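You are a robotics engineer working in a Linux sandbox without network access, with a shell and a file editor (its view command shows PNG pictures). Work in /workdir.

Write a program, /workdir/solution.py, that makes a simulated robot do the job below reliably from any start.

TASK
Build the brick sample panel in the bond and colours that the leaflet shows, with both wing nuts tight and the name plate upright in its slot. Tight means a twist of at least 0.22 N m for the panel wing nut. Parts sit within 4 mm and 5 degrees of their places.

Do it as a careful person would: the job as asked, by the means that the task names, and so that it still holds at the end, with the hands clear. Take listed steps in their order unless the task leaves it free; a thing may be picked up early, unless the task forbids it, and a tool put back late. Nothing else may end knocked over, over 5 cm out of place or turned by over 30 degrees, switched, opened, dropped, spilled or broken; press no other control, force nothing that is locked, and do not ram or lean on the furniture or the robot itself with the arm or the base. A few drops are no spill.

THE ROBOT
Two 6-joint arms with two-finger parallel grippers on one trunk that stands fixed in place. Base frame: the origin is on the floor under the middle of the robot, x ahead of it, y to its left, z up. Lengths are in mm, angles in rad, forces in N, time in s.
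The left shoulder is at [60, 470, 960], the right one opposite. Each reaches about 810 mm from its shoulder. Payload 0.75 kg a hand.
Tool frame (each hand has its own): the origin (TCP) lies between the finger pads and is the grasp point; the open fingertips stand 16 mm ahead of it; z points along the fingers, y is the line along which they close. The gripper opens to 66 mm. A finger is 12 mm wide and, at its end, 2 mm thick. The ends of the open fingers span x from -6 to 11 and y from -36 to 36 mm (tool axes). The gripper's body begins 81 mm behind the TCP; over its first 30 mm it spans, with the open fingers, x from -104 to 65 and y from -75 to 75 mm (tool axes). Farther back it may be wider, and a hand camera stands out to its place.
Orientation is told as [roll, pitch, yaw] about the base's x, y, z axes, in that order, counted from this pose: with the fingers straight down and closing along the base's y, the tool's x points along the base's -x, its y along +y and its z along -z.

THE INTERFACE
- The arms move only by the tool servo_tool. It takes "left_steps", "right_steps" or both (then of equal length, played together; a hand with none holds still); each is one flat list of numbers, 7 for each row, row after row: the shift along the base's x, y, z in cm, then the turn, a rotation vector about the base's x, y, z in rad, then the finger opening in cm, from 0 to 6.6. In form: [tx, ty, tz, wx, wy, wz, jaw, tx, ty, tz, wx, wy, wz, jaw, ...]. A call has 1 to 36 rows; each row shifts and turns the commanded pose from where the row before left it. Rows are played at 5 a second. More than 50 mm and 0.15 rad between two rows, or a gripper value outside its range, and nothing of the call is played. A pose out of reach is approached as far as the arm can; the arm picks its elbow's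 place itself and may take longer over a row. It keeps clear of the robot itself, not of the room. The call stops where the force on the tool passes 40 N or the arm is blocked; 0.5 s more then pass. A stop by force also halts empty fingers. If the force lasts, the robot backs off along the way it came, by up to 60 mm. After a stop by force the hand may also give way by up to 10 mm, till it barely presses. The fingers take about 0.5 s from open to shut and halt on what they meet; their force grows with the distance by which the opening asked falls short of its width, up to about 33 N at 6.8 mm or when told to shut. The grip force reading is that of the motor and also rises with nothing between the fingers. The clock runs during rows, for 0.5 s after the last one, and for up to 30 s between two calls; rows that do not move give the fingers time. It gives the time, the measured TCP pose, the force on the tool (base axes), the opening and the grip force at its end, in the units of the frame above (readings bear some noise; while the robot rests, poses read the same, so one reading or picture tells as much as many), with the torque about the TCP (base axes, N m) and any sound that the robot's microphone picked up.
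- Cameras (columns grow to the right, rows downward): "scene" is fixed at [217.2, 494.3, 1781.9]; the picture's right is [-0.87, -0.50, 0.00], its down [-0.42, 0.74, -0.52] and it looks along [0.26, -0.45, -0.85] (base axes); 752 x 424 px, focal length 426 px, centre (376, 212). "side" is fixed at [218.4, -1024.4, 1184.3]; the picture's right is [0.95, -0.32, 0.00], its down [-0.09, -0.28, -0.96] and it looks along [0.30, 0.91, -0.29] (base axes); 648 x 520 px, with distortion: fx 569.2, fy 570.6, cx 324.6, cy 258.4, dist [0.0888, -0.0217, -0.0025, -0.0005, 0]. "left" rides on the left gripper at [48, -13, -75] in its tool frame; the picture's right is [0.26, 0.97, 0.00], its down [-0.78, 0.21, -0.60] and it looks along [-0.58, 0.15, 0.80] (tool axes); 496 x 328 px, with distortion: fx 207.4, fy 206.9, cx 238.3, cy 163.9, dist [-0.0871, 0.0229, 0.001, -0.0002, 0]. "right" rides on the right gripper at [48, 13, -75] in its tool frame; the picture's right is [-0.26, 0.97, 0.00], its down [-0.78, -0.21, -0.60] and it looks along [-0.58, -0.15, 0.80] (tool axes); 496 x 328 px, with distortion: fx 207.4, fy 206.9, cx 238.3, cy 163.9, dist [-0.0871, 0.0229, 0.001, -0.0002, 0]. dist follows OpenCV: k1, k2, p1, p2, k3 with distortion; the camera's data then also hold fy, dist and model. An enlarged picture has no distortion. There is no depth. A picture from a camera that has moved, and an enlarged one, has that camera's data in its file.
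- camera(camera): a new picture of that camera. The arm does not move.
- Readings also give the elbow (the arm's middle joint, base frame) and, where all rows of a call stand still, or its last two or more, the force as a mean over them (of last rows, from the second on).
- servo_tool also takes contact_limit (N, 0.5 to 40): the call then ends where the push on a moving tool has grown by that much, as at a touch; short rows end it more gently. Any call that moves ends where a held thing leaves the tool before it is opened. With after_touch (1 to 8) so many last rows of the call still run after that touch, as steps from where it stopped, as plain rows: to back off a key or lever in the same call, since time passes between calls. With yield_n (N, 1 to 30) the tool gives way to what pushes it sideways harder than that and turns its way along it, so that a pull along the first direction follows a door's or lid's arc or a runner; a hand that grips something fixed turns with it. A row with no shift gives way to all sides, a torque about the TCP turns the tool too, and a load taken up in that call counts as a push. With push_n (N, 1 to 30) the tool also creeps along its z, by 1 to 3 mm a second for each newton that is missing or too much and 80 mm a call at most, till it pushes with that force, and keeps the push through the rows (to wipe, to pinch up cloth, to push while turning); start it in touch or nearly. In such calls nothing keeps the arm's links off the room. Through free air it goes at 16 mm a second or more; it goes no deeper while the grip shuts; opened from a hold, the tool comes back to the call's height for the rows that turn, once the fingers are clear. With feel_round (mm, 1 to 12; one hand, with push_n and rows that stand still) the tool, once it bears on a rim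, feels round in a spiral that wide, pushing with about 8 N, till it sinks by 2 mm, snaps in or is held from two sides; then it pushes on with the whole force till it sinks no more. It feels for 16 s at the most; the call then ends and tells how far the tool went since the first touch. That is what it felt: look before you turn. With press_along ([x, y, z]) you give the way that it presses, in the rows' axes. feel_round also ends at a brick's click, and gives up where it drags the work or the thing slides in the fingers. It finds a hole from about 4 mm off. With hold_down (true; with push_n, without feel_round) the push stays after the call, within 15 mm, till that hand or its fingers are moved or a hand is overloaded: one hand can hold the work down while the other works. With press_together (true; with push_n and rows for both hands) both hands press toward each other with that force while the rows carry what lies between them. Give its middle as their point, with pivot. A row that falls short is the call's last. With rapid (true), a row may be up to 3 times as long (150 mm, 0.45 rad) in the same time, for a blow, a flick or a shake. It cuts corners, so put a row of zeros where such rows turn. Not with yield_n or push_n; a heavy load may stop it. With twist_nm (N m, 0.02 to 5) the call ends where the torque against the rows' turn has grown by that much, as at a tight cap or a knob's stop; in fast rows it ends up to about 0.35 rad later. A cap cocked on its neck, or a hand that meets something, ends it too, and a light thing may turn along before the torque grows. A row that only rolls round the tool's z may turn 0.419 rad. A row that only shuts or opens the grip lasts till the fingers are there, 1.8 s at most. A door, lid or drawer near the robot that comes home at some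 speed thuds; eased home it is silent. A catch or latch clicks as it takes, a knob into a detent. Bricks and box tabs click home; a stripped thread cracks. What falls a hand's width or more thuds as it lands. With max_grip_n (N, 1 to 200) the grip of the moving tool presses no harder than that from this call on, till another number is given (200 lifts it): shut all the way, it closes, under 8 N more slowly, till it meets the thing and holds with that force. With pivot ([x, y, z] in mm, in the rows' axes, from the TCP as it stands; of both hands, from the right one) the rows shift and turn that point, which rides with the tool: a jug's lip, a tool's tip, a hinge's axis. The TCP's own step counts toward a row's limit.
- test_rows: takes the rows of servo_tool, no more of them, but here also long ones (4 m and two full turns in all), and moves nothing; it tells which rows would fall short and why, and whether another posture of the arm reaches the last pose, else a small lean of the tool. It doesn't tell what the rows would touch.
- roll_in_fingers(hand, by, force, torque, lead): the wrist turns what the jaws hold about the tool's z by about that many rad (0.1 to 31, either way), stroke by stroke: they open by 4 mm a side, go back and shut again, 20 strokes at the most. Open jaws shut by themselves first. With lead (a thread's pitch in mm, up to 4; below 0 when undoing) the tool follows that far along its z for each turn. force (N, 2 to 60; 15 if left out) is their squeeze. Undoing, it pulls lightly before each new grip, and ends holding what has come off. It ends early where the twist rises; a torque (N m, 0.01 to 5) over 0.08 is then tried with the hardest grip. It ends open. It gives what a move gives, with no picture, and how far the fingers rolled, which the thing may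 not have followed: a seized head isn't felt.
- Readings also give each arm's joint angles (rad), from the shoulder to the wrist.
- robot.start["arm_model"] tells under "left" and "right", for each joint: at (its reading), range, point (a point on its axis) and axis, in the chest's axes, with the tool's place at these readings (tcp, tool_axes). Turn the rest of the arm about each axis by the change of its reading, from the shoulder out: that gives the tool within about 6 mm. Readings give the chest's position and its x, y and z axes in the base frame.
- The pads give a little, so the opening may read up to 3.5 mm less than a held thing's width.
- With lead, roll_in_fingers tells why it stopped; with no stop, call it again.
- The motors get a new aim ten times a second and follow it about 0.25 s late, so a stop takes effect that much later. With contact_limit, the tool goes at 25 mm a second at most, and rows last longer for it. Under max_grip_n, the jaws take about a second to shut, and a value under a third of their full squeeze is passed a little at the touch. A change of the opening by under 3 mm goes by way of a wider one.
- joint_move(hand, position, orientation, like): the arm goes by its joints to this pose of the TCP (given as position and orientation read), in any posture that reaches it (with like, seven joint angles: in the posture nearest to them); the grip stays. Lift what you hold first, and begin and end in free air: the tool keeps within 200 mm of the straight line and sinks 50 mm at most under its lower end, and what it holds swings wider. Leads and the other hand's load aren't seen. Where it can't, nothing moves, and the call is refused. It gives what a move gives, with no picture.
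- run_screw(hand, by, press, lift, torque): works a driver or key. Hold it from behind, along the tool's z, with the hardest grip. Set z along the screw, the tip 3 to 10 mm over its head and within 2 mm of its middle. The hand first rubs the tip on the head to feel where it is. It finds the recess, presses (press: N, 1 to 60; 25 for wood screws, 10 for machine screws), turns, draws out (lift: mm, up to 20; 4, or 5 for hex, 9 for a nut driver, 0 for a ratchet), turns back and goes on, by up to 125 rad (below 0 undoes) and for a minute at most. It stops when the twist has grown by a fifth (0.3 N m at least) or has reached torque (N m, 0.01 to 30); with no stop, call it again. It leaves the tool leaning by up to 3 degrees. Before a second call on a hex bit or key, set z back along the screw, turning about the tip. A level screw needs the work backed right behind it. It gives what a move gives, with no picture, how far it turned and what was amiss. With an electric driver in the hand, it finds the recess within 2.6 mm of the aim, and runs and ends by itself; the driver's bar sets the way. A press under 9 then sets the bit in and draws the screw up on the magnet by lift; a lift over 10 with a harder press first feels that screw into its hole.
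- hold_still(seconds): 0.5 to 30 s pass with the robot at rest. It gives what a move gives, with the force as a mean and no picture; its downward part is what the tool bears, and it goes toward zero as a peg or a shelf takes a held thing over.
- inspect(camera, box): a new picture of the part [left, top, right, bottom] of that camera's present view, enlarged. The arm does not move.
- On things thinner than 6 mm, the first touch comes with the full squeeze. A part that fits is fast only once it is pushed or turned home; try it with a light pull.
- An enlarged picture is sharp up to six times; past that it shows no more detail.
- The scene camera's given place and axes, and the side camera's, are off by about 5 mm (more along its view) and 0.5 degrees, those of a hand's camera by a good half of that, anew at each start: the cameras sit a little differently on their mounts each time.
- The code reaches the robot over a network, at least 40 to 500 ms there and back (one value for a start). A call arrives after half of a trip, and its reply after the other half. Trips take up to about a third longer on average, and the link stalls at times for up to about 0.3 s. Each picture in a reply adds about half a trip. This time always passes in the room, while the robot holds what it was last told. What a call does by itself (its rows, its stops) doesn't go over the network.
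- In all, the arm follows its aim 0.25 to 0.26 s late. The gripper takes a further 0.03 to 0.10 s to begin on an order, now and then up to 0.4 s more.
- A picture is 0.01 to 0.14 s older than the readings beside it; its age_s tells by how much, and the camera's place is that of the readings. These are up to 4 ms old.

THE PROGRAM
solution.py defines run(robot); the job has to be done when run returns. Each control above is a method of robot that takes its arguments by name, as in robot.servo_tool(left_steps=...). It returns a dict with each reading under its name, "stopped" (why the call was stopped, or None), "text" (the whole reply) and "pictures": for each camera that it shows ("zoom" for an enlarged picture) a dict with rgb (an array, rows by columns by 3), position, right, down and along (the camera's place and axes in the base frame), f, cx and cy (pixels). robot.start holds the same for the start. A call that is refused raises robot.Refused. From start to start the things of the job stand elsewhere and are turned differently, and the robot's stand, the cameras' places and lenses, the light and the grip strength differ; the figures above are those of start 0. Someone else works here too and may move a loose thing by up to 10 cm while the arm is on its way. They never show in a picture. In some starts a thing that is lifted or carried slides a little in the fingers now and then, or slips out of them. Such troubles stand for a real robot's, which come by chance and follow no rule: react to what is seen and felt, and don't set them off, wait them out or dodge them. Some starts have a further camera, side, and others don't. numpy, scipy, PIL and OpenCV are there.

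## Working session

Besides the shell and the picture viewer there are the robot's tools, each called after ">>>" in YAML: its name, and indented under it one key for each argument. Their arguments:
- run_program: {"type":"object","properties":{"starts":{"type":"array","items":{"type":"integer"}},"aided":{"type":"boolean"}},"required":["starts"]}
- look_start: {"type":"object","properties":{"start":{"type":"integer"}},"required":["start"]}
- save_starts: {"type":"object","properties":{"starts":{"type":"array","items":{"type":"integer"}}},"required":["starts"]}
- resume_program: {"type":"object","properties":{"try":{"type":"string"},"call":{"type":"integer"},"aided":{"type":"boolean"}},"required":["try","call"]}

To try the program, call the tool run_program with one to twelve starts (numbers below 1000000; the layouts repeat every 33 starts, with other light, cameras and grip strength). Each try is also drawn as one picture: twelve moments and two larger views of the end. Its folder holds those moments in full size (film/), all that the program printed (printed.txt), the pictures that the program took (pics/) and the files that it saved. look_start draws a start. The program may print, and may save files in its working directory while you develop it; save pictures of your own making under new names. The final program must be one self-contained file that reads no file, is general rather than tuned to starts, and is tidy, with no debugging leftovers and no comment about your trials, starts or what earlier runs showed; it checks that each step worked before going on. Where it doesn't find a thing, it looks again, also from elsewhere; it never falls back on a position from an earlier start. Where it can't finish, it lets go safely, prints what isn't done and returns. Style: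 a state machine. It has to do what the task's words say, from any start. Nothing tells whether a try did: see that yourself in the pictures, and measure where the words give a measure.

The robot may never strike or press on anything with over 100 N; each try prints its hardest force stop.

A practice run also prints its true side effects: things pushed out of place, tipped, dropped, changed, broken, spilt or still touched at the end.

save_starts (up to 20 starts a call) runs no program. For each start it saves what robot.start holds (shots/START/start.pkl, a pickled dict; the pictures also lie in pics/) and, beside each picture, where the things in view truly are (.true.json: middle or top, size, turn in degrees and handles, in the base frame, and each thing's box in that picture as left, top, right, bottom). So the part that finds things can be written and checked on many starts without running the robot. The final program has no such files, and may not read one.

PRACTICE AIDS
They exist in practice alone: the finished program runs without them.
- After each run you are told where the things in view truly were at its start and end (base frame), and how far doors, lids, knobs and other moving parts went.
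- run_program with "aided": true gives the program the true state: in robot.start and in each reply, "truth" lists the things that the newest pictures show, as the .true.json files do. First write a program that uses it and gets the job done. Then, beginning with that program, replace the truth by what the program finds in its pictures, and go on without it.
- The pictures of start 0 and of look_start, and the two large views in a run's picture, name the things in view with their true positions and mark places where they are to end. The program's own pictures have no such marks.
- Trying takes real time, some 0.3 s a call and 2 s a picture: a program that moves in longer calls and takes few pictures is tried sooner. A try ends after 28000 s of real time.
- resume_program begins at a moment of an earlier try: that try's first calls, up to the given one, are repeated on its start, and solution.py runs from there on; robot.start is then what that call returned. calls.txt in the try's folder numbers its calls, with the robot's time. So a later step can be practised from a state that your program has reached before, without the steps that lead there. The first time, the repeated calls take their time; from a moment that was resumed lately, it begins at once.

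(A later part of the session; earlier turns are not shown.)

View /workdir/runs/054_start26/film.png

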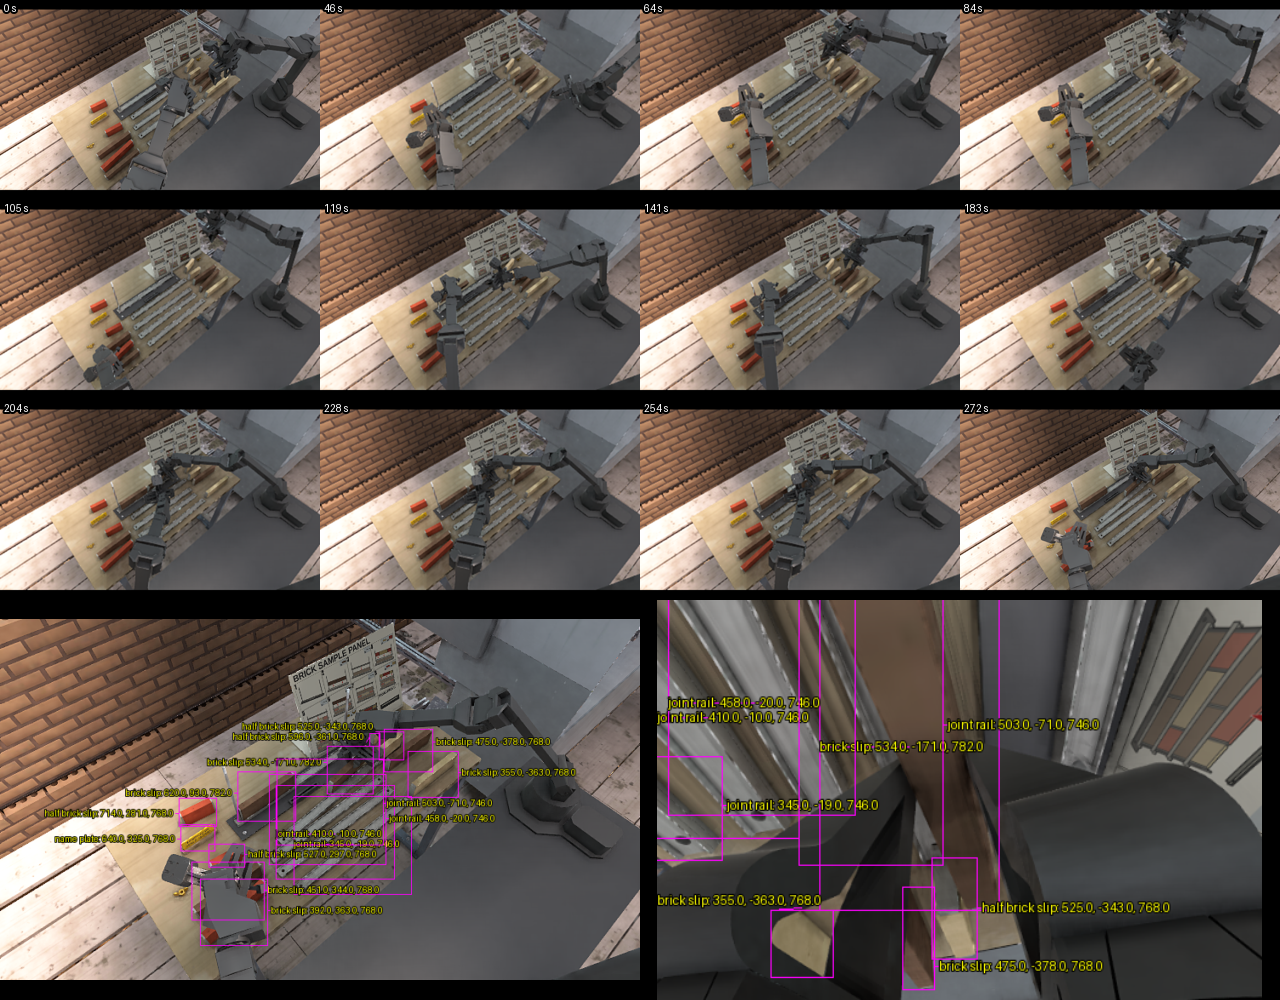

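```bash
cd /workdir; sed -n '1,238p' runs/054_start26/log.txt | grep -vE '^\s+(File|~|\^|try:|if |self\.|hand\.|pick\()' | cut -c1-230
```

```text
#0 0s STATE start the full brown slip 1 of course 1
#0 0s look 0 left q0.71 n29 x1.3 hand[0.0 0.0 0.0][0.0 0.0 0.0]
#1 1s look 1 right q0.67 n35 x2.1 hand[0.0 0.0 0.0][0.0 0.0 0.0]
#2 2s STATE survey the full brown slip 1 of course 1
#8 10s look 2 scene q0.45 n11 x1.0
#8 10s doubtful
#8 10s found base [618.6 1.7 740.0] 0.01 92.55
#8 10s found leaflet [647.1 -315.9 740.0] -1.75 17.2
#8 10s found rail [344.0 -8.1 740.0] 0.51 28.22
#8 10s found rail [461.9 -6.7 740.0] -1.62 23.76
#8 10s found rail [532.0 -34.8 740.0] -0.18 22.87
#8 10s found rail [408.5 1.3 740.0] -0.09 26.11
#8 10s found full red [391.6 373.6 740.0] 5.77 31.32
#8 10s found full brown [450.1 355.0 740.0] -0.47 18.56
#8 10s found full brown [339.1 378.6 740.0] 0.76 15.1
#8 10s found full brown [418.4 -356.6 740.0] 7.51 11.94
#8 10s found full brown [469.8 -363.1 740.0] -0.72 11.2
#8 10s found full buff [353.6 -350.5 740.0] -0.21 11.21
#8 10s found half red [526.3 308.0 740.0] -8.13 16.6
#8 10s found half red [713.6 291.9 740.0] -7.81 14.6
#8 10s found half buff [522.7 -321.6 740.0] -0.18 6.99
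#8 10s found half buff [592.9 -346.3 740.0] 15.01 6.1
#8 10s found plate [638.5 336.6 740.0] -0.1 7.8
#8 10s found nut [604.3 -452.1 740.0] -8.92 8.03
#8 10s found nut [536.5 455.3 740.0] -8.47 10.71
#8 10s look 3 scene q0.56 n1354 x1.0
#10 46s look 4 left q0.52 n325 x2.9 hand[-4.3 -1.9 7.5][-1.0 0.2 -0.9]
#10 46s doubtful ('full brown', '0.23', 'brown')
#12 52s look 5 left q0.51 n239 x1.8 hand[1.7 1.3 -1.4][-0.2 0.1 -0.0]
#12 52s doubtful ('full brown', '0.26', 'brown') ('nut', '0.16', 'grey')
#14 64s look 6 right q0.55 n386 x2.0 hand[0.7 2.4 2.5][3.2 1.6 -2.2]
#14 64s doubtful ('full brown', '0.20', 'brown')
#16 77s look 7 right q0.48 n171 x1.8 hand[-1.8 -0.3 -1.4][0.0 0.5 0.3]
#16 77s doubtful
#18 84s look 8 right q0.51 n437 x1.2 hand[0.6 1.2 0.1][0.2 -0.2 0.2]
#18 84s doubtful ('full brown', '0.16', 'brown')
#20 96s look 9 left q0.61 n334 x3.1 hand[2.6 0.0 -3.2][0.1 -0.3 0.3]
#20 96s doubtful
#20 96s missing {'nut': 1}
#20 96s STATE choose the full brown slip 1 of course 1
#20 96s STATE fetch the full brown slip 1 of course 1
#20 96s left lean 14.0
#20 96s right lean inf
#20 96s pick full brown left [341.4 374.1 740.0] z [0.0 -0.2 -1.0] skew 0.0
#22 105s look 10 left q0.45 n144 x3.4 hand[-1.7 1.6 -2.7][0.3 -0.0 0.7]
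#22 105s located full brown [1.9]
#22 105s confirm 0.19 table
#23 105s look 11 scene q0.56 n169 x1.0
#23 105s second look 0.51
#23 105s seen full brown est [343.0 374.3 768.5] yaw 0.2 tilt 0.0
#25 107s look 12 left q0.46 n148 x1.7 hand[0.6 -0.1 -0.1][-0.1 -0.3 0.2]
#26 108s miss [0.6 0.6 -0.5]
#27 109s shut left [343.6 381.3 795.1] q [0.20 0.22 2.34 0.28 0.60 1.53] F [3.0 0.3 4.7] M [0.25 0.13 -0.01] gap 19.9 33.1
#28 111s STATE fit the full brown slip 1 of course 1
#28 111s lean [18.0 20.0 4.0]
#33 121s look 13 right q0.59 n361 x3.3 hand[-0.5 2.6 3.4][0.4 -0.3 0.2] full brown[0.1 -2.4 -4.6][1.3 -1.1 1.7] m0.63
#34 121s look 14 left q0.48 n233 x3.7 hand[0.2 -1.5 -0.8][0.1 -0.4 0.1] full brown[0.4 -2.0 0.1][-0.4 0.4 -0.9] m0.57
#34 121s hover full brown est [617.4 90.7 849.7] yaw 0.5 tilt 21.1
#34 121s lean [18.0 20.0 4.0]
#38 125s look 15 right q0.61 n254 x1.8 hand[0.4 -0.5 -0.2][0.0 0.0 -0.0] full brown[0.6 0.5 -0.4][0.1 -0.2 0.1] m0.67
#39 125s look 16 left q0.52 n195 x1.3 hand[-0.2 -0.3 0.1][0.0 -0.0 0.0] full brown[-0.1 -0.8 0.3][-0.1 0.0 -0.1] m0.67
#39 125s low full brown est [614.2 94.2 787.2] yaw -0.3 tilt 17.7
#39 125s edge [-8.9 -8.7 -103.4 99.6 2.1 3.3]
#40 128s landed [-9.4 -9.2 -99.2 103.8 -2.2 -2.2] 0 4 11
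#43 133s STATE check the full brown slip 1 of course 1
#44 133s look 17 right q0.56 n338 x2.5 hand[-0.1 -0.6 0.1][0.1 0.0 -0.0]
#45 133s look 18 left q0.42 n312 x2.3 hand[1.3 0.5 -0.2][-0.1 -0.2 0.1]
#45 133s stood full brown est [622.8 95.7 782.8] yaw -0.3 tilt 0.2
#45 133s rel [0.3 0.2 -0.0] [-0.0 -0.0 0.0] 0.68
#45 133s MARK  real 340s
#45 133s STATE choose the full brown slip 2 of course 1
#45 133s STATE fetch the full brown slip 2 of course 1
#45 133s left lean inf
#45 133s right lean 12.0
#45 133s pick full brown right [471.6 -372.9 740.0] z [0.0 0.2 -1.0] skew 0.0
#47 139s RELOCATED 3 [-4.3 -3.4 -5.3 -1.0 -5.6 -1.6 -6.2 -1.2 -7.3 -1.4 -9.2]
#47 139s look 19 right q0.38 n273 x2.4 hand[-3.4 0.1 -0.6][-0.1 0.4 -0.1]
#47 139s located full brown [2.3]
#47 139s confirm 0.23 brown
#47 139s seen full brown est [471.8 -384.9 768.5] yaw -1.0 tilt 0.0
#49 141s look 20 right q0.39 n254 x1.1 hand[-0.2 -0.4 -0.1][-0.0 -0.0 -0.0]
#51 144s miss [1.8 -0.6 1.8]
#52 145s shut right [473.6 -392.0 798.9] q [0.11 0.49 1.82 0.21 0.83 1.48] F [1.0 -0.1 -0.2] M [0.05 -0.04 -0.01] gap 19.7 33.3
#53 147s TROUBLE                                                                ~~~~~^^
lib.Trouble: the full brown has left the fingers

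#53 147s STATE recover the full brown slip 2 of course 1
#54 148s STATE survey the full brown slip 2 of course 1
#60 159s look 21 scene q0.54 n1237 x1.3
#60 159s doubtful
#60 159s found full brown [473.0 -373.0 740.0] -0.86 12.07
#60 159s found nut [541.8 445.2 740.0] -9.07 10.48
#60 159s look 22 scene q0.57 n90 x0.1
#60 159s missing {}
#60 159s STATE choose the full brown slip 2 of course 1
#60 159s STATE fetch the full brown slip 2 of course 1
#60 159s left lean inf
#60 159s right lean 12.0
#60 159s pick full brown right [419.5 -366.9 739.9] z [0.0 0.2 -1.0] skew 0.0
#62 183s look 23 right q0.41 n217 x1.4 hand[-1.1 0.1 -0.4][0.0 0.2 -0.0]
#62 183s located full brown [2.4]
#62 183s confirm 0.24 brown
#62 183s seen full brown est [419.6 -366.8 768.5] yaw 7.1 tilt 0.0
#64 185s look 24 right q0.39 n225 x1.2 hand[0.1 0.5 -0.0][0.0 0.0 -0.0]
#65 186s miss [-0.1 1.0 0.5]
#66 187s shut right [420.9 -372.0 797.2] q [0.18 0.40 2.01 0.23 0.76 1.38] F [0.4 -1.6 5.5] M [0.13 -0.02 0.01] gap 19.7 32.7
#67 189s STATE fit the full brown slip 2 of course 1
#67 189s lean [16.0 18.0 4.0]
#71 198s look 25 left q0.43 n311 x5.3 hand[-3.7 0.7 -5.6][0.5 0.6 -0.3] full brown[1.8 0.2 -5.7][0.3 -0.5 0.3] m0.58
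#72 198s look 26 right q0.44 n287 x4.1 hand[-1.1 -1.6 0.9][-0.1 0.4 -0.1] full brown[-2.0 1.6 1.3][-0.0 -0.5 0.2] m0.54
#72 198s hover full brown est [613.5 -107.7 847.1] yaw 0.0 tilt 18.8
#72 198s lean [18.0 18.0 4.0]
#76 202s look 27 left q0.45 n305 x2.1 hand[-0.0 -0.5 0.4][-0.1 0.0 -0.0] full brown[0.1 -0.0 -0.0][-0.1 0.0 -0.1] m0.60
#76 202s gap [-4.3 -4.8 -98.4 104.6 45.5 46.5]
#78 204s look 28 left q0.48 n242 x2.2 hand[0.3 0.3 0.1][-0.0 0.0 0.0] full brown[-0.2 0.8 -0.3][-0.2 0.5 -0.1] m0.61
#79 204s look 29 right q0.44 n252 x2.1 hand[-0.7 0.7 0.2][-0.0 0.1 0.0] full brown[-1.1 0.8 1.0][0.1 -0.3 0.1] m0.63
#79 204s low full brown est [613.7 -106.8 792.8] yaw -0.0 tilt 17.8
#79 204s edge [-8.1 -8.9 -97.0 106.0 8.9 9.4]
#80 207s landed [-8.7 -11.0 -96.3 106.7 -2.4 -0.5] 0 4 11
#81 208s landed [-8.7 -10.9 -96.2 106.7 -1.5 0.5] 0 4 12.2
#82 209s landed [-9.8 -11.4 -96.7 106.3 -1.1 1.4] 0 4 13.4
#85 214s STATE check the full brown slip 2 of course 1
#86 214s look 30 left q0.46 n278 x3.5 hand[-0.4 -0.4 0.0][-0.0 -0.0 -0.0]
#87 214s look 31 right q0.45 n391 x3.7 hand[-0.4 -1.3 0.2][-0.1 0.3 -0.2]
#87 214s stood full brown est [622.5 -107.9 780.0] yaw -0.6 tilt 0.1
#87 214s rel [1.3 3.4 -1.9] [-0.1 -0.0 -0.3] 0.5
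#87 214s STATE mend the full brown slip 2 of course 1
#95 224s shut right [602.0 -117.8 814.4] q [0.61 0.98 0.88 -0.12 0.90 2.15] F [8.6 5.9 -0.4] M [0.00 0.11 -0.02] gap 20.0 33.3
#97 225s look 32 left q0.48 n240 x2.4 hand[0.2 0.5 -0.4][0.1 0.0 0.0] full brown[0.5 0.4 -4.2][-0.5 0.6 0.3] m0.63
#98 225s look 33 right q0.46 n249 x2.8 hand[-0.1 0.5 0.6][0.0 -0.0 0.1] full brown[-1.2 0.9 1.0][0.3 -0.4 0.5] m0.59
#98 225s again full brown est [616.1 -106.5 790.3] yaw 0.4 tilt 17.8
#99 228s landed [-8.0 -11.0 -96.3 106.6 -2.1 -0.6] 0 4 11
#100 230s landed [-9.0 -12.2 -95.6 107.4 -1.0 1.8] 0 4 12.2
#101 231s landed [-10.9 -13.6 -97.4 105.6 1.7 3.0] 0 4 13.4
#105 234s look 34 left q0.47 n241 x1.1 hand[0.0 0.1 0.1][0.0 -0.0 -0.0] full brown[0.1 0.4 -0.7][0.7 -0.1 0.1] m0.56
#106 234s look 35 right q0.48 n254 x2.2 hand[-0.1 -0.3 -1.1][-0.1 0.0 0.0] full brown[-0.1 0.1 0.2][0.1 -0.1 0.1] m0.62
#107 237s landed [-5.3 -8.6 -96.6 106.4 -1.9 -0.9] 3.13 4 11
#108 239s landed [-4.7 -9.0 -96.3 106.7 -1.4 -0.1] 3.13 4 12.2
#109 240s landed [-8.0 -11.2 -97.2 105.8 -2.1 -0.8] 3.13 4 13.4
#110 241s landed [-10.1 -12.8 -96.8 106.2 -1.2 0.4] 3.13 4 14.6
#114 244s look 36 left q0.45 n235 x1.6 hand[0.0 -0.0 0.6][-0.0 -0.0 0.0] full brown[0.5 -0.4 -0.3][-0.0 -0.3 -0.4] m0.53
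#115 244s look 37 right q0.49 n255 x1.2 hand[-0.0 -0.2 -0.2][-0.0 0.0 -0.0] full brown[-0.1 0.2 0.0][0.1 0.1 0.2] m0.68
#116 246s TROUBLE                                                            ~~~~~^^
    slip.loosen(pad_doubt(grip,2,1.5)); hand.move(self.at(ENTRY,-2,12)); self.look(); dbg.true(slip,'again'); self.land(); self.stand_up()
    raise Trouble(f'the {self.kind} slip does not go into the channel')
lib.Trouble: the full brown slip does not go into the channel

#116 246s STATE recover the full brown slip 2 of course 1
#116 246s STATE choose the full brown slip 2 of course 1
#116 246s STATE fit the full brown slip 2 of course 1
#116 246s lean [26.0 26.0 0.0]
#117 249s TEXT ['stopped in row 6 (right hand): the arm was blocked; the commanded pose is now the measured one']
#119 250s TROUBLE "/workdir/src/80_job.py", line 47, in fit
lib.Trouble: stopped in row 6 (right hand): the arm was blocked; the commanded pose is now the measured one

#119 250s STATE recover the full brown slip 2 of course 1
#119 250s STATE choose the full brown slip 2 of course 1
#119 250s STATE fit the full brown slip 2 of course 1
#119 250s lean [26.0 26.0 0.0]
#121 254s TEXT ['stopped in row 5 (right hand): the force on the tool passed its limit at 40 N (the readings are from after the stop); the commanded pose is now the measured one']
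#123 256s TROUBLE ),HOVER+4)); self.part.loosen(pad_doubt(inverse(self.part.local),2,1.5)); self.look(); dbg.true(self.part,'hover')
    why=self.play(self.sweep(corners,step),jaw)
lib.Trouble: the right hand has met something

#123 256s STATE recover the full brown slip 2 of course 1
#123 256s STATE choose the full brown slip 2 of course 1
#123 256s STATE fit the full brown slip 2 of course 1
#123 256s lean [26.0 26.0 0.0]
#125 260s TEXT ['stopped in row 6 (right hand): the arm was blocked; the commanded pose is now the measured one']
#127 262s TROUBLE "/workdir/src/80_job.py", line 47, in fit
lib.Trouble: stopped in row 6 (right hand): the arm was blocked; the commanded pose is now the measured one

#127 262s STATE give_up the full brown slip 2 of course 1
#128 264s TEXT ['stopped in row 5 (right hand): the force on the tool passed its limit at 40 N (the readings are from after the stop); the commanded pose is now the measured one']
#130 266s TROUBLE n put_down
    make_room(hand,[at(0),at(80)]); hand.travel(at(25)); thing.loosen(pad_doubt(inverse(thing.local),2,2))
    why=self.play(self.sweep(corners,step),jaw)
lib.Trouble: the right hand has met something

#130 266s STATE finish the full brown slip 2 of course 1
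#132 270s TEXT ['stopped in row 5 (right hand): the force on the tool passed its limit at 40 N (the readings are from after the stop); the commanded pose is now the measured one']
#134 272s TROUBLE kdir/src/80_job.py", line 69, in finish
```

```bash
cd /workdir; cat runs/054_start27/log.txt | grep -vE '^\s+(File|~|\^|try:|if |self\.|hand\.|pick\()|^$' | cut -c1-215
```

```text
#0 0s STATE start the full brown slip 1 of course 1
#0 0s look 0 left q0.74 n32 x1.6 hand[0.0 0.0 0.0][0.0 0.0 0.0]
#1 1s look 1 right q0.64 n28 x1.9 hand[0.0 0.0 0.0][0.0 0.0 0.0]
#2 2s STATE survey the full brown slip 1 of course 1
#8 10s look 2 scene q0.76 n11 x0.9
#8 10s doubtful
#8 10s found base [622.6 -12.6 740.0] -0.68 74.98
#8 10s found leaflet [671.3 -339.2 740.0] 5.12 15.63
#8 10s found rail [457.8 -49.3 740.0] -2.6 21.42
#8 10s found rail [522.7 16.7 740.0] 3.05 22.24
#8 10s found full brown [458.5 -396.0 740.0] 2.16 12.21
#8 10s found full brown [397.2 -393.0 740.0] -0.52 9.38
#8 10s found full brown [464.2 340.5 740.0] -1.78 11.56
#8 10s found full red [502.5 278.8 740.0] -29.65 9.11
#8 10s found full buff [344.6 -393.1 740.0] 4.97 6.62
#8 10s found half red [616.8 329.1 740.0] -4.04 9.42
#8 10s found half buff [579.0 -316.5 740.0] 3.37 5.4
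#8 10s found half buff [513.5 -338.7 740.0] -6.97 5.14
#8 10s found half red [414.2 329.0 740.0] -5.35 3.56
#8 10s found nut [516.2 -448.0 740.0] -0.37 6.39
#8 10s found nut [584.9 427.2 740.0] 21.44 7.17
#8 10s look 3 scene q0.53 n878 x1.6
#10 45s look 4 left q0.55 n224 x2.1 hand[-1.7 3.8 -4.9][-3.7 2.4 4.2]
#10 45s doubtful
#10 45s found plate [633.8 324.4 740.0] 0.11 4.93
#10 45s look 5 left q0.71 n12 x0.3 hand[-0.0 -0.0 0.0][0.0 -0.0 -0.0]
#12 58s look 6 left q0.54 n266 x1.4 hand[-0.5 -1.4 -0.9][0.1 0.1 -0.1]
#12 58s doubtful
#14 70s look 7 right q0.56 n280 x2.3 hand[-3.1 -0.4 -4.4][2.7 3.8 -4.3]
#14 70s doubtful ('full brown', '0.20', 'brown')
#14 70s found rail [398.6 13.7 740.0] -1.26 15.33
#14 70s found rail [347.5 -37.6 740.0] -1.66 18.65
#14 70s look 8 right q0.70 n76 x0.2 hand[-0.3 0.3 -0.1][-0.1 -0.0 -0.0]
#16 87s look 9 right q0.46 n173 x1.5 hand[-0.9 -0.7 -0.2][0.8 0.2 0.2]
#16 87s doubtful ('full brown', '0.16', 'brown')
#18 94s look 10 right q0.57 n438 x1.6 hand[0.5 -0.1 -0.1][-0.0 -0.1 -0.1]
#18 94s doubtful
#20 102s look 11 left q0.59 n326 x1.7 hand[-0.8 2.5 1.0][0.3 0.3 0.1]
#20 102s doubtful ('full red', '0.02', 'table')
#20 102s missing {'full brown': 1, 'full red': 1}
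#20 102s STATE choose the full brown slip 1 of course 1
#20 102s STATE fetch the full brown slip 1 of course 1
#20 102s left lean 14.0
#20 102s right lean inf
#20 102s pick full brown left [452.5 341.3 740.0] z [0.0 -0.2 -1.0] skew 0.0
#22 112s look 12 left q0.36 n159 x2.4 hand[-0.1 -0.1 1.6][-0.2 -0.0 0.2]
#22 112s located full brown [1.6]
#22 112s confirm 0.16 table
#23 112s look 13 scene q0.52 n333 x1.6
#23 112s second look 0.39
#23 112s TROUBLE h
    raise Trouble(f'the {thing.kind} is not where it was')
lib.Trouble: the full brown is not where it was
#23 112s STATE recover the full brown slip 1 of course 1
#23 112s STATE survey the full brown slip 1 of course 1
#29 123s look 14 scene q0.53 n907 x1.2
#29 123s doubtful
#29 123s found full brown [451.7 342.1 740.0] -1.03 11.94
#29 123s found full red [490.6 279.9 740.0] -27.89 9.56
#29 123s look 15 scene q0.49 n97 x0.1
#31 140s look 16 left q0.59 n312 x1.1 hand[0.2 0.2 0.9][-0.1 -0.0 0.1]
#31 140s doubtful
#33 148s look 17 left q0.52 n270 x1.0 hand[-0.1 0.0 -0.4][0.1 0.1 -0.0]
#33 148s doubtful ('full brown', '0.24', 'brown')
#35 158s look 18 right q0.54 n349 x0.8 hand[0.3 -0.1 0.2][0.0 -0.0 -0.0]
#35 158s doubtful ('full brown', '0.21', 'brown')
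#37 170s look 19 right q0.46 n170 x0.5 hand[-0.1 -0.0 -0.2][0.0 -0.0 0.0]
#37 170s doubtful ('full brown', '0.16', 'brown')
#39 180s look 20 right q0.58 n433 x1.0 hand[0.2 0.4 -0.1][0.1 -0.0 0.0]
#39 180s doubtful
#41 191s look 21 left q0.58 n322 x1.3 hand[-0.5 -0.1 -1.2][0.1 0.2 -0.1]
#41 191s doubtful ('full red', '0.03', 'table')
#41 191s missing {'full brown': 1, 'full red': 1}
#41 191s STATE choose the full brown slip 1 of course 1
#41 191s STATE fetch the full brown slip 1 of course 1
#41 191s left lean 14.0
#41 191s right lean inf
#41 191s pick full brown left [451.5 341.8 740.0] z [0.0 -0.2 -1.0] skew 0.0
#43 203s look 22 left q0.37 n156 x1.3 hand[0.4 0.0 0.6][0.0 -0.1 0.0]
#43 203s located full brown [1.8]
#43 203s confirm 0.18 table
#44 203s look 23 scene q0.52 n330 x0.8
#44 203s second look 0.4
#44 203s TROUBLE h
    raise Trouble(f'the {thing.kind} is not where it was')
lib.Trouble: the full brown is not where it was
#44 203s STATE recover the full brown slip 1 of course 1
#44 203s STATE survey the full brown slip 1 of course 1
#50 214s look 24 scene q0.54 n905 x1.0
#50 214s doubtful
#50 214s found full brown [451.3 341.7 740.0] -0.97 11.95
#50 214s found full red [489.8 279.8 740.0] -28.32 10.27
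#50 214s look 25 scene q0.50 n95 x0.1
#52 230s look 26 left q0.59 n314 x0.7 hand[0.2 0.1 0.4][-0.0 -0.1 0.0]
#52 230s doubtful
#54 238s look 27 left q0.52 n274 x0.8 hand[-0.1 0.0 -0.3][0.1 0.0 -0.0]
#54 238s doubtful ('full brown', '0.23', 'brown')
#56 248s look 28 right q0.56 n353 x0.7 hand[0.2 -0.4 0.5][-0.0 -0.1 -0.0]
#56 248s doubtful ('full brown', '0.21', 'brown')
#58 259s look 29 right q0.47 n175 x0.7 hand[-0.1 0.3 -0.2][0.1 -0.0 0.0]
#58 259s doubtful ('full brown', '0.18', 'brown')
#60 269s look 30 right q0.59 n441 x0.8 hand[0.3 -0.2 0.1][0.0 -0.1 -0.1]
#60 269s doubtful
#62 280s look 31 left q0.58 n322 x0.6 hand[-0.0 0.3 -0.5][0.0 0.1 0.1]
#62 280s doubtful ('full red', '0.03', 'table')
#62 280s missing {'full brown': 1, 'full red': 1}
#62 280s STATE choose the full brown slip 1 of course 1
#62 280s STATE fetch the full brown slip 1 of course 1
#62 280s left lean 14.0
#62 280s right lean inf
#62 280s pick full brown left [451.1 341.8 740.0] z [0.0 -0.2 -1.0] skew 0.0
#64 293s look 32 left q0.36 n156 x1.0 hand[-0.2 -0.1 0.2][0.0 0.0 -0.1]
#64 293s located full brown [1.7]
#64 293s confirm 0.17 table
#65 293s look 33 scene q0.52 n331 x0.7
#65 293s second look 0.4
#65 293s TROUBLE h
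    raise Trouble(f'the {thing.kind} is not where it was')
lib.Trouble: the full brown is not where it was
#65 293s STATE recover the full brown slip 1 of course 1
#65 293s STATE survey the full brown slip 1 of course 1
#71 303s look 34 scene q0.54 n908 x0.9
#71 303s doubtful
#71 303s found full brown [451.1 341.8 740.0] -0.95 11.99
#71 303s found full red [489.6 279.8 740.0] -28.34 10.3
#71 303s look 35 scene q0.50 n95 x0.1
#73 319s look 36 left q0.60 n313 x0.7 hand[0.1 -0.0 0.4][-0.1 -0.0 0.1]
#73 319s doubtful
#75 326s look 37 left q0.53 n274 x0.7 hand[0.1 0.1 -0.3][0.1 0.0 -0.0]
#75 326s doubtful ('full brown', '0.23', 'brown')
#77 336s look 38 right q0.56 n349 x0.7 hand[0.1 -0.1 0.5][0.0 -0.1 -0.0]
#77 336s doubtful ('full brown', '0.22', 'brown')
#79 348s look 39 right q0.46 n170 x0.3 hand[0.1 -0.1 0.0][-0.0 -0.0 -0.0]
#79 348s doubtful ('full brown', '0.14', 'brown')
#81 357s look 40 right q0.59 n436 x0.7 hand[-0.1 0.2 -0.0][0.0 0.0 -0.1]
#81 357s doubtful
#83 369s look 41 left q0.59 n321 x0.5 hand[-0.1 0.0 -0.1][-0.0 0.0 0.0]
#83 369s doubtful ('full red', '0.01', 'table')
#83 369s missing {'full brown': 1, 'full red': 1}
#83 369s STATE choose the full brown slip 1 of course 1
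#83 369s STATE fetch the full brown slip 1 of course 1
#83 369s left lean 14.0
#83 369s right lean inf
#83 369s pick full brown left [450.9 341.9 740.0] z [0.0 -0.2 -1.0] skew 0.0
#85 381s look 42 left q0.37 n154 x1.0 hand[-0.1 -0.3 0.1][-0.0 0.0 -0.1]
#85 381s located full brown [1.7]
#85 381s confirm 0.17 table
#86 381s look 43 scene q0.52 n333 x0.6
#86 381s second look 0.4
#86 381s TROUBLE h
    raise Trouble(f'the {thing.kind} is not where it was')
lib.Trouble: the full brown is not where it was
#86 381s STATE recover the full brown slip 1 of course 1
#86 381s STATE survey the full brown slip 1 of course 1
#92 392s look 44 scene q0.54 n908 x0.8
#92 392s doubtful
#92 392s found full brown [450.9 341.9 740.0] -0.95 12.11
#92 392s found full red [489.4 279.9 740.0] -28.3 10.2
#92 392s look 45 scene q0.50 n95 x0.1
#94 408s look 46 left q0.59 n311 x0.8 hand[0.1 -0.3 0.5][-0.1 -0.0 -0.0]
#94 408s doubtful
#96 416s look 47 left q0.51 n276 x1.0 hand[-0.0 0.3 -0.9][0.2 0.1 -0.0]
#96 416s doubtful ('full brown', '0.22', 'brown')
#98 426s look 48 right q0.56 n349 x1.0 hand[0.3 -0.4 0.9][0.1 -0.1 -0.1]
#98 426s doubtful ('full brown', '0.23', 'brown')
#100 437s look 49 right q0.47 n170 x0.5 hand[0.3 0.0 0.3][0.0 -0.1 -0.0]
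#100 437s doubtful ('full brown', '0.15', 'brown')
#102 446s look 50 right q0.58 n431 x0.5 hand[0.1 0.1 -0.0][0.0 -0.0 0.0]
#102 446s doubtful
#104 458s look 51 left q0.63 n357 x1.3 hand[-0.3 -0.4 -1.6][0.1 0.2 -0.1]
#104 458s doubtful ('full red', '0.02', 'table')
#104 458s missing {'full brown': 1, 'full red': 1}
#104 458s STATE choose the full brown slip 1 of course 1
#104 458s STATE fetch the full brown slip 1 of course 1
#104 458s left lean 14.0
#104 458s right lean inf
#104 458s pick full brown left [450.9 341.9 740.0] z [0.0 -0.2 -1.0] skew 0.0
#106 470s look 52 left q0.37 n156 x0.9 hand[0.2 0.1 0.0][0.0 -0.1 0.0]
#106 470s located full brown [1.8]
#106 470s confirm 0.18 table
#107 470s look 53 scene q0.52 n331 x0.5
#107 470s second look 0.4
#107 470s seen full brown est [451.0 341.6 768.5] yaw -0.9 tilt 0.0
#109 472s look 54 left q0.41 n140 x1.8 hand[-0.3 -0.4 -0.9][-0.0 0.1 -0.0]
#110 474s miss [-0.4 -0.5 -0.0]
#111 475s shut left [451.4 347.2 796.8] q [0.23 0.46 1.88 0.22 0.74 1.53] F [-0.6 -0.1 2.1] M [-0.03 -0.13 0.05] gap 20.0 33.1
#112 476s STATE fit the full brown slip 1 of course 1
#112 476s lean [18.0 18.0 4.0]
#116 484s look 55 right q0.61 n376 x3.3 hand[-2.7 1.5 1.0][0.2 -0.1 0.5] full brown[-0.2 0.5 0.4][0.3 -0.4 0.5] m0.64
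#117 484s look 56 left q0.49 n271 x3.6 hand[-1.5 -2.1 0.5][0.0 0.0 -0.4] full brown[-1.5 -3.5 1.1][-0.4 0.4 -1.0] m0.73
#117 484s hover full brown est [607.0 89.9 851.8] yaw -0.2 tilt 18.1
#117 484s lean [18.0 18.0 4.0]
#121 488s look 57 right q0.64 n283 x2.2 hand[0.1 -0.6 -0.7][-0.1 0.1 -0.0] full brown[0.4 0.8 -0.3][0.1 -0.1 0.1] m0.72
#122 488s look 58 left q0.51 n207 x2.3 hand[-0.8 -0.8 0.3][0.0 0.0 -0.2] full brown[-1.0 -1.3 0.7][-0.1 0.2 -0.2] m0.78
#122 488s low full brown est [606.1 88.2 789.5] yaw -0.1 tilt 17.5
#122 488s edge [-7.8 -8.6 -103.9 99.1 5.1 5.7]
#123 491s landed [-10.6 -9.3 -102.0 101.0 -0.3 -0.3] 0 4 11
#126 496s STATE check the full brown slip 1 of course 1
#127 496s look 59 right q0.61 n374 x2.4 hand[0.4 -0.0 1.0][0.1 -0.1 -0.0]
#128 496s look 60 left q0.49 n373 x2.1 hand[-0.5 -0.9 0.6][-0.1 -0.0 -0.0]
#128 496s stood full brown est [614.0 89.8 782.4] yaw -0.2 tilt 0.2
#128 496s rel [0.4 -0.2 -0.0] [-0.0 -0.1 0.1] 0.68
#128 496s MARK  real 994s
#128 496s STATE choose the full brown slip 2 of course 1
#128 496s STATE fetch the full brown slip 2 of course 1
#128 496s left lean inf
#128 496s right lean 12.0
#128 496s pick full brown right [454.7 -401.5 740.1] z [0.0 0.2 -1.0] skew 0.0
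#130 502s look 61 right q0.38 n221 x2.1 hand[-1.1 0.8 -0.0][0.2 0.3 -0.2]
#130 502s located full brown [3.0]
#130 502s confirm 0.3 brown
#130 502s seen full brown est [454.9 -401.8 768.5] yaw 2.5 tilt 0.1
#132 504s look 62 right q0.42 n203 x1.1 hand[-0.2 0.3 -0.1][0.0 0.0 0.1]
#133 506s miss [0.7 -0.3 0.3]
#134 507s shut right [456.0 -408.8 796.6] q [0.08 0.47 1.87 0.21 0.79 1.39] F [0.2 -0.5 8.7] M [0.12 0.16 0.08] gap 19.9 33.2
#135 508s STATE fit the full brown slip 2 of course 1
#135 508s lean [16.0 16.0 4.0]
#139 518s look 63 left q0.61 n404 x2.6 hand[0.1 -0.5 1.6][-0.3 0.0 -0.1] full brown[-0.8 -3.3 -1.0][-0.3 0.1 -0.3] m0.70
#140 518s look 64 right q0.43 n291 x2.6 hand[-0.5 1.1 1.6][0.1 -0.0 0.0] full brown[-0.3 1.4 0.6][0.3 0.3 0.6] m0.59
#140 518s hover full brown est [608.5 -114.8 853.4] yaw -0.2 tilt 15.8
#140 518s lean [16.0 16.0 4.0]
#144 522s look 65 left q0.57 n382 x2.1 hand[-0.3 0.5 -0.5][0.1 0.1 0.1] full brown[-0.4 0.3 -0.9][-0.2 -0.1 -0.0] m0.66
#144 522s gap [-7.2 -7.9 -102.1 100.9 35.6 34.8]
#146 524s look 66 left q0.58 n326 x2.7 hand[0.3 -0.2 1.3][-0.1 -0.1 -0.0] full brown[-0.6 0.5 -1.0][0.1 0.0 -0.0] m0.76
#147 524s look 67 right q0.46 n261 x2.1 hand[-0.4 0.5 -0.2][-0.1 0.0 0.1] full brown[-0.5 0.4 0.3][0.1 0.2 0.2] m0.63
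#147 524s low full brown est [607.6 -114.9 794.8] yaw 0.1 tilt 16.0
#147 524s edge [-6.9 -8.1 -101.5 101.5 10.8 11.6]
#148 526s landed [-9.4 -10.6 -101.8 101.2 -0.4 0.6] 0 4 11
#151 531s STATE check the full brown slip 2 of course 1
#152 531s look 68 left q0.57 n375 x1.9 hand[-0.1 0.2 -0.8][0.1 0.1 -0.0]
#153 531s look 69 right q0.44 n373 x2.3 hand[0.0 -0.2 0.5][-0.0 0.0 -0.1]
#153 531s stood full brown est [613.2 -114.3 782.4] yaw -0.3 tilt 0.2
#153 531s rel [-0.3 0.3 0.4] [0.1 0.1 -0.1] 0.73
#153 531s MARK  real 1064s
#153 531s STATE choose the rail on course 1
#153 531s STATE review the rail on course 1
#154 531s look 70 scene q0.54 n710 x1.3
#154 531s review 0.68 0.29
#154 531s STATE choose the rail on course 1
#154 531s STATE fetch the rail on course 1
#154 531s pick rail left [347.3 -41.1 739.9] z [0.0 -0.5 -0.9] skew 0.0
#156 536s look 71 left q0.54 n176 x1.1 hand[-0.0 0.5 -0.0][0.0 -0.1 -0.0]
#156 536s located rail [6.9]
#156 536s confirm 0.69 grey
#156 536s seen rail est [347.7 -42.2 746.4] yaw -1.6 tilt 0.1
#158 538s look 72 left q0.51 n144 x1.0 hand[0.4 -0.2 0.5][-0.1 -0.1 -0.1]
#160 541s miss [0.3 0.9 0.2]
#161 542s shut left [350.6 8.4 755.7] q [0.90 0.76 1.59 0.71 0.46 1.76] F [-2.8 2.9 4.3] M [0.14 0.11 -0.08] gap 26.9 33.0
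#167 554s look 73 left q0.63 n234 x1.2 hand[0.1 -0.3 0.7][-0.1 -0.1 -0.1] rail[-0.1 -0.3 0.8][-0.6 -0.3 -0.3] m0.54
#168 554s look 74 right q0.55 n190 x1.3 hand[0.2 0.3 0.8][0.1 -0.2 0.0] rail[-0.1 -0.3 0.2][0.2 -0.3 -0.0] m0.49
#169 554s look 75 scene q0.53 n542 x1.3 rail[0.1 0.8 0.1][0.2 0.0 -0.0] m0.58
#169 554s shown rail est [482.3 -18.5 964.6] yaw -0.2 tilt 0.7
#171 556s look 76 right q0.56 n179 x1.7 hand[-0.4 0.5 1.1][0.0 -0.2 0.1] rail[0.3 0.1 -0.4][0.0 -0.1 0.0] m0.50
#173 559s miss [0.5 -1.2 0.4]
#174 559s look 77 left q0.61 n197 x2.2 hand[0.2 0.6 -0.3][0.0 0.1 0.0] rail[0.2 0.4 -0.5][0.0 0.0 0.0] m0.57
#175 560s shut right [481.7 -18.7 964.4] q [1.03 0.65 1.66 -2.31 0.95 0.92] F [-2.3 -3.5 0.9] M [0.12 -0.23 0.02] gap 12.4 32.9
#178 563s look 78 left q0.58 n326 x1.3 hand[0.4 0.3 -0.2][0.1 -0.0 0.0] rail[-1.2 0.1 -0.6][0.5 -0.3 -0.4] m0.56
#179 563s look 79 right q0.62 n118 x1.7 hand[0.1 -0.1 0.9][0.1 -0.2 -0.1] rail[0.6 -0.6 0.8][0.0 -0.8 0.1] m0.55
#179 563s taken rail est [482.4 -18.5 960.8] yaw -0.4 tilt 1.6
#179 563s STATE fit the rail on course 1
#183 572s look 80 left q0.52 n129 x1.5 hand[0.8 0.1 1.2][-0.1 -0.3 0.1] rail[0.8 -0.3 0.8][0.3 0.3 -0.2] m0.55
#184 572s look 81 scene q0.50 n215 x3.4 rail[-1.1 1.5 -0.4][0.4 0.4 0.7] m0.52
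#184 572s holes [-1.1 -2.4 30.1 1.3 -2.3 38.1]
#188 576s look 82 left q0.50 n155 x1.8 hand[-0.1 0.1 -0.4][0.0 0.0 -0.0] rail[0.7 -0.6 1.4][0.1 -0.1 -0.2] m0.58
#189 576s look 83 scene q0.48 n227 x3.0 rail[-0.6 0.6 -0.5][-0.1 0.1 0.1] m0.45
#189 576s holes [-0.8 0.9 4.3 -0.3 1.2 21.2]
#194 580s look 84 left q0.47 n159 x1.2 hand[0.0 0.1 0.4][-0.0 -0.0 0.0] rail[0.2 -0.1 -0.6][0.1 -0.0 -0.1] m0.58
#194 580s holes [1.6 -0.1 0.3 -0.8 -0.1 4.8]
#196 586s look 85 left q0.46 n165 x1.4 hand[0.1 0.1 0.3][-0.0 -0.1 0.0] rail[0.2 -0.5 -0.1][-0.3 -0.4 -0.0] m0.55
#196 586s holes [-1.4 0.1 -8.6 -0.2 0.3 6.4]
#198 587s look 86 left q0.45 n166 x1.0 hand[-0.0 -0.1 0.3][-0.0 -0.0 0.0] rail[0.0 0.1 0.2][-0.4 -0.4 0.0] m0.55
#199 587s look 87 scene q0.47 n231 x0.8 rail[-0.0 0.2 -0.2][0.1 -0.0 0.1] m0.43
#199 587s holes [-0.6 0.2 -13.8 -0.1 0.3 -6.7]
#200 592s low right [612.7 -12.2 854.8] q [0.83 1.13 1.09 -2.47 0.77 0.98] F [-4.9 -3.9 1.3] M [-0.05 0.13 -0.07] gap 12.4 33.1
#200 592s  rail est [613.8 -11.5 854.5] yaw -0.0 tilt 1.3
#202 596s STATE check the rail on course 1
#203 596s look 88 left q0.44 n174 x1.1 hand[0.1 0.3 0.2][-0.0 -0.0 0.0]
#204 596s look 89 right q0.51 n231 x2.0 hand[-0.2 -0.0 -0.7][0.0 0.1 0.1]
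#204 596s seated rail est [614.9 -10.9 813.3] yaw -0.2 tilt 0.7
#204 596s rel [0.6 0.1 -0.3] [-0.1 0.7 -0.0] 0.55
#204 596s MARK  real 1212s
#204 596s STATE choose the half red slip 1 of course 2
#204 596s STATE fetch the half red slip 1 of course 2
#204 596s left lean 16.0
#204 596s right lean inf
#204 596s pick half red left [402.9 333.0 740.3] z [0.0 0.0 -1.0] skew 0.0
#206 602s look 90 left q0.64 n75 x1.1 hand[-0.6 -0.3 -0.5][-0.0 0.2 -0.1]
#206 602s located half red [8.5]
#206 602s confirm 0.85 red
#206 602s seen half red est [402.7 333.8 768.8] yaw -4.6 tilt 0.0
#208 604s look 91 left q0.64 n85 x0.9 hand[0.1 -0.1 -0.2][-0.0 -0.1 -0.1]
#209 605s miss [-0.8 -0.4 0.1]
#210 606s shut left [402.5 337.1 797.8] q [0.38 0.37 2.03 -0.03 0.71 1.79] F [0.8 -0.2 7.0] M [0.18 0.19 0.01] gap 19.7 33.1
#211 608s STATE fit the half red slip 1 of course 2
#211 608s lean [18.0 22.0 4.0]
#215 614s look 92 right q0.54 n262 x1.5 hand[-0.2 -0.1 -0.0][0.1 0.1 -0.0] half red[0.5 -1.4 -0.9][-1.3 0.1 0.5] m0.53
#216 614s look 93 left q0.45 n239 x1.9 hand[-0.3 -0.1 0.4][0.0 0.0 -0.0] half red[-0.1 1.1 -0.0][0.4 -0.0 1.1] m0.81
#216 614s hover half red est [598.1 131.3 908.9] yaw 3.1 tilt 20.7
#216 614s lean [18.0 22.0 4.0]
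#220 619s look 94 right q0.44 n217 x1.5 hand[-0.2 0.1 -0.4][-0.0 -0.0 0.0] half red[-0.4 -0.6 -0.3][-0.1 0.1 0.1] m0.36
#221 619s look 95 left q0.31 n249 x1.3 hand[0.1 0.1 -0.3][0.0 -0.0 -0.1] half red[0.1 0.1 -0.1][-0.0 -0.0 -0.0] m0.06
#221 619s low half red est [601.2 123.6 855.3] yaw 0.9 tilt 18.6
#221 619s edge [-12.9 -14.8 -70.6 30.8 9.6 6.9]
#222 623s landed [-19.1 -17.8 -65.4 36.0 2.6 0.7] 0 4 11
#226 626s look 96 right q0.52 n201 x3.3 hand[-0.0 0.0 0.5][0.1 -0.1 -0.0] half red[-0.7 -0.8 -1.4][-2.3 1.0 0.8] m0.52
#227 626s look 97 left q0.41 n236 x2.0 hand[0.1 0.3 -0.1][0.1 -0.0 -0.0] half red[0.1 0.7 -0.2][0.4 0.0 0.9] m0.52
#228 629s landed [-9.7 -13.1 -59.6 41.8 3.8 1.0] 5 4 11
#232 632s look 98 right q0.38 n219 x2.2 hand[0.2 -0.2 -0.2][-0.0 -0.0 -0.0] half red[0.2 0.6 1.4][-0.8 0.4 0.3] m0.22
#233 632s look 99 left q0.39 n263 x1.1 hand[0.2 0.1 -0.3][0.0 -0.0 -0.0] half red[0.4 0.2 -0.4][-0.1 0.2 -0.1] m0.21
#234 635s landed [-9.8 -10.6 -61.5 39.9 5.4 3.0] 5 4 11
#235 637s landed [-8.7 -9.7 -61.1 40.4 4.6 2.2] 5 6 11.0
#236 639s landed [-8.2 -9.6 -60.8 40.7 4.7 2.3] 5 8 11.0
#237 641s landed [-8.2 -9.9 -61.3 40.1 5.1 2.8] 5 10 11.0
#238 642s landed [-7.3 -8.9 -61.3 40.1 4.7 1.8] 5 12 11.0
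#239 644s TROUBLE line 17, in run
    raise Trouble(f'the {self.kind} slip does not go into the channel')
lib.Trouble: the half red slip does not go into the channel
#239 644s STATE recover the half red slip 1 of course 2
#239 644s STATE choose the half red slip 1 of course 2
#239 644s STATE fit the half red slip 1 of course 2
#239 644s lean [26.0 26.0 0.0]
#240 646s TEXT ['stopped in row 4 (left hand): the force on the tool passed its limit at 40 N (the readings are from after the stop); the commanded pose is now the measured one']
#242 647s TROUBLE 3),HOVER+4)); self.part.loosen(pad_doubt(inverse(self.part.local),2,1.5)); self.look(); dbg.true(self.part,'hover')
    why=self.play(self.sweep(corners,step),jaw)
lib.Trouble: the left hand has met something
#242 647s STATE recover the half red slip 1 of course 2
#242 647s STATE choose the half red slip 1 of course 2
#242 647s STATE fit the half red slip 1 of course 2
#242 647s lean [26.0 26.0 0.0]
#243 649s TEXT ['stopped in row 4 (left hand): the arm was blocked; the commanded pose is now the measured one']
#245 650s TROUBLE  "/workdir/src/80_job.py", line 47, in fit
lib.Trouble: stopped in row 4 (left hand): the arm was blocked; the commanded pose is now the measured one
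#245 650s STATE recover the half red slip 1 of course 2
#245 650s STATE choose the half red slip 1 of course 2
#245 650s STATE fit the half red slip 1 of course 2
#245 650s lean [26.0 26.0 0.0]
#246 652s TEXT ['stopped in row 4 (left hand): the arm was blocked; the commanded pose is now the measured one']
#248 654s TROUBLE  "/workdir/src/80_job.py", line 47, in fit
lib.Trouble: stopped in row 4 (left hand): the arm was blocked; the commanded pose is now the measured one
#248 654s STATE recover the half red slip 1 of course 2
#248 654s STATE choose the half red slip 1 of course 2
#248 654s STATE fit the half red slip 1 of course 2
#248 654s lean [26.0 26.0 0.0]
#249 655s TEXT ['stopped in row 4 (left hand): the arm was blocked; the commanded pose is now the measured one']
#251 657s TROUBLE  "/workdir/src/80_job.py", line 47, in fit
lib.Trouble: stopped in row 4 (left hand): the arm was blocked; the commanded pose is now the measured one
#251 657s STATE give_up the half red slip 1 of course 2
#255 667s look 100 left q0.41 n126 x2.1 hand[-0.1 -0.1 0.6][-0.0 0.0 0.0] half red[-0.1 0.3 -0.9][-0.1 -0.7 -0.7] m0.33
#256 667s look 101 scene q0.54 n252 x3.4 half red[0.1 -0.1 2.1][0.1 -0.2 -0.5] m0.65
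#256 667s to put half red est [370.5 6.5 790.0] yaw -1.5 tilt 1.4
#262 673s look 102 left q0.52 n247 x2.5 hand[-0.1 0.1 -0.5][0.1 -0.0 -0.1]
#262 673s put half red est [366.3 1.7 768.5] yaw -2.8 tilt 0.0
#262 673s STATE finish the half red slip 1 of course 2
```

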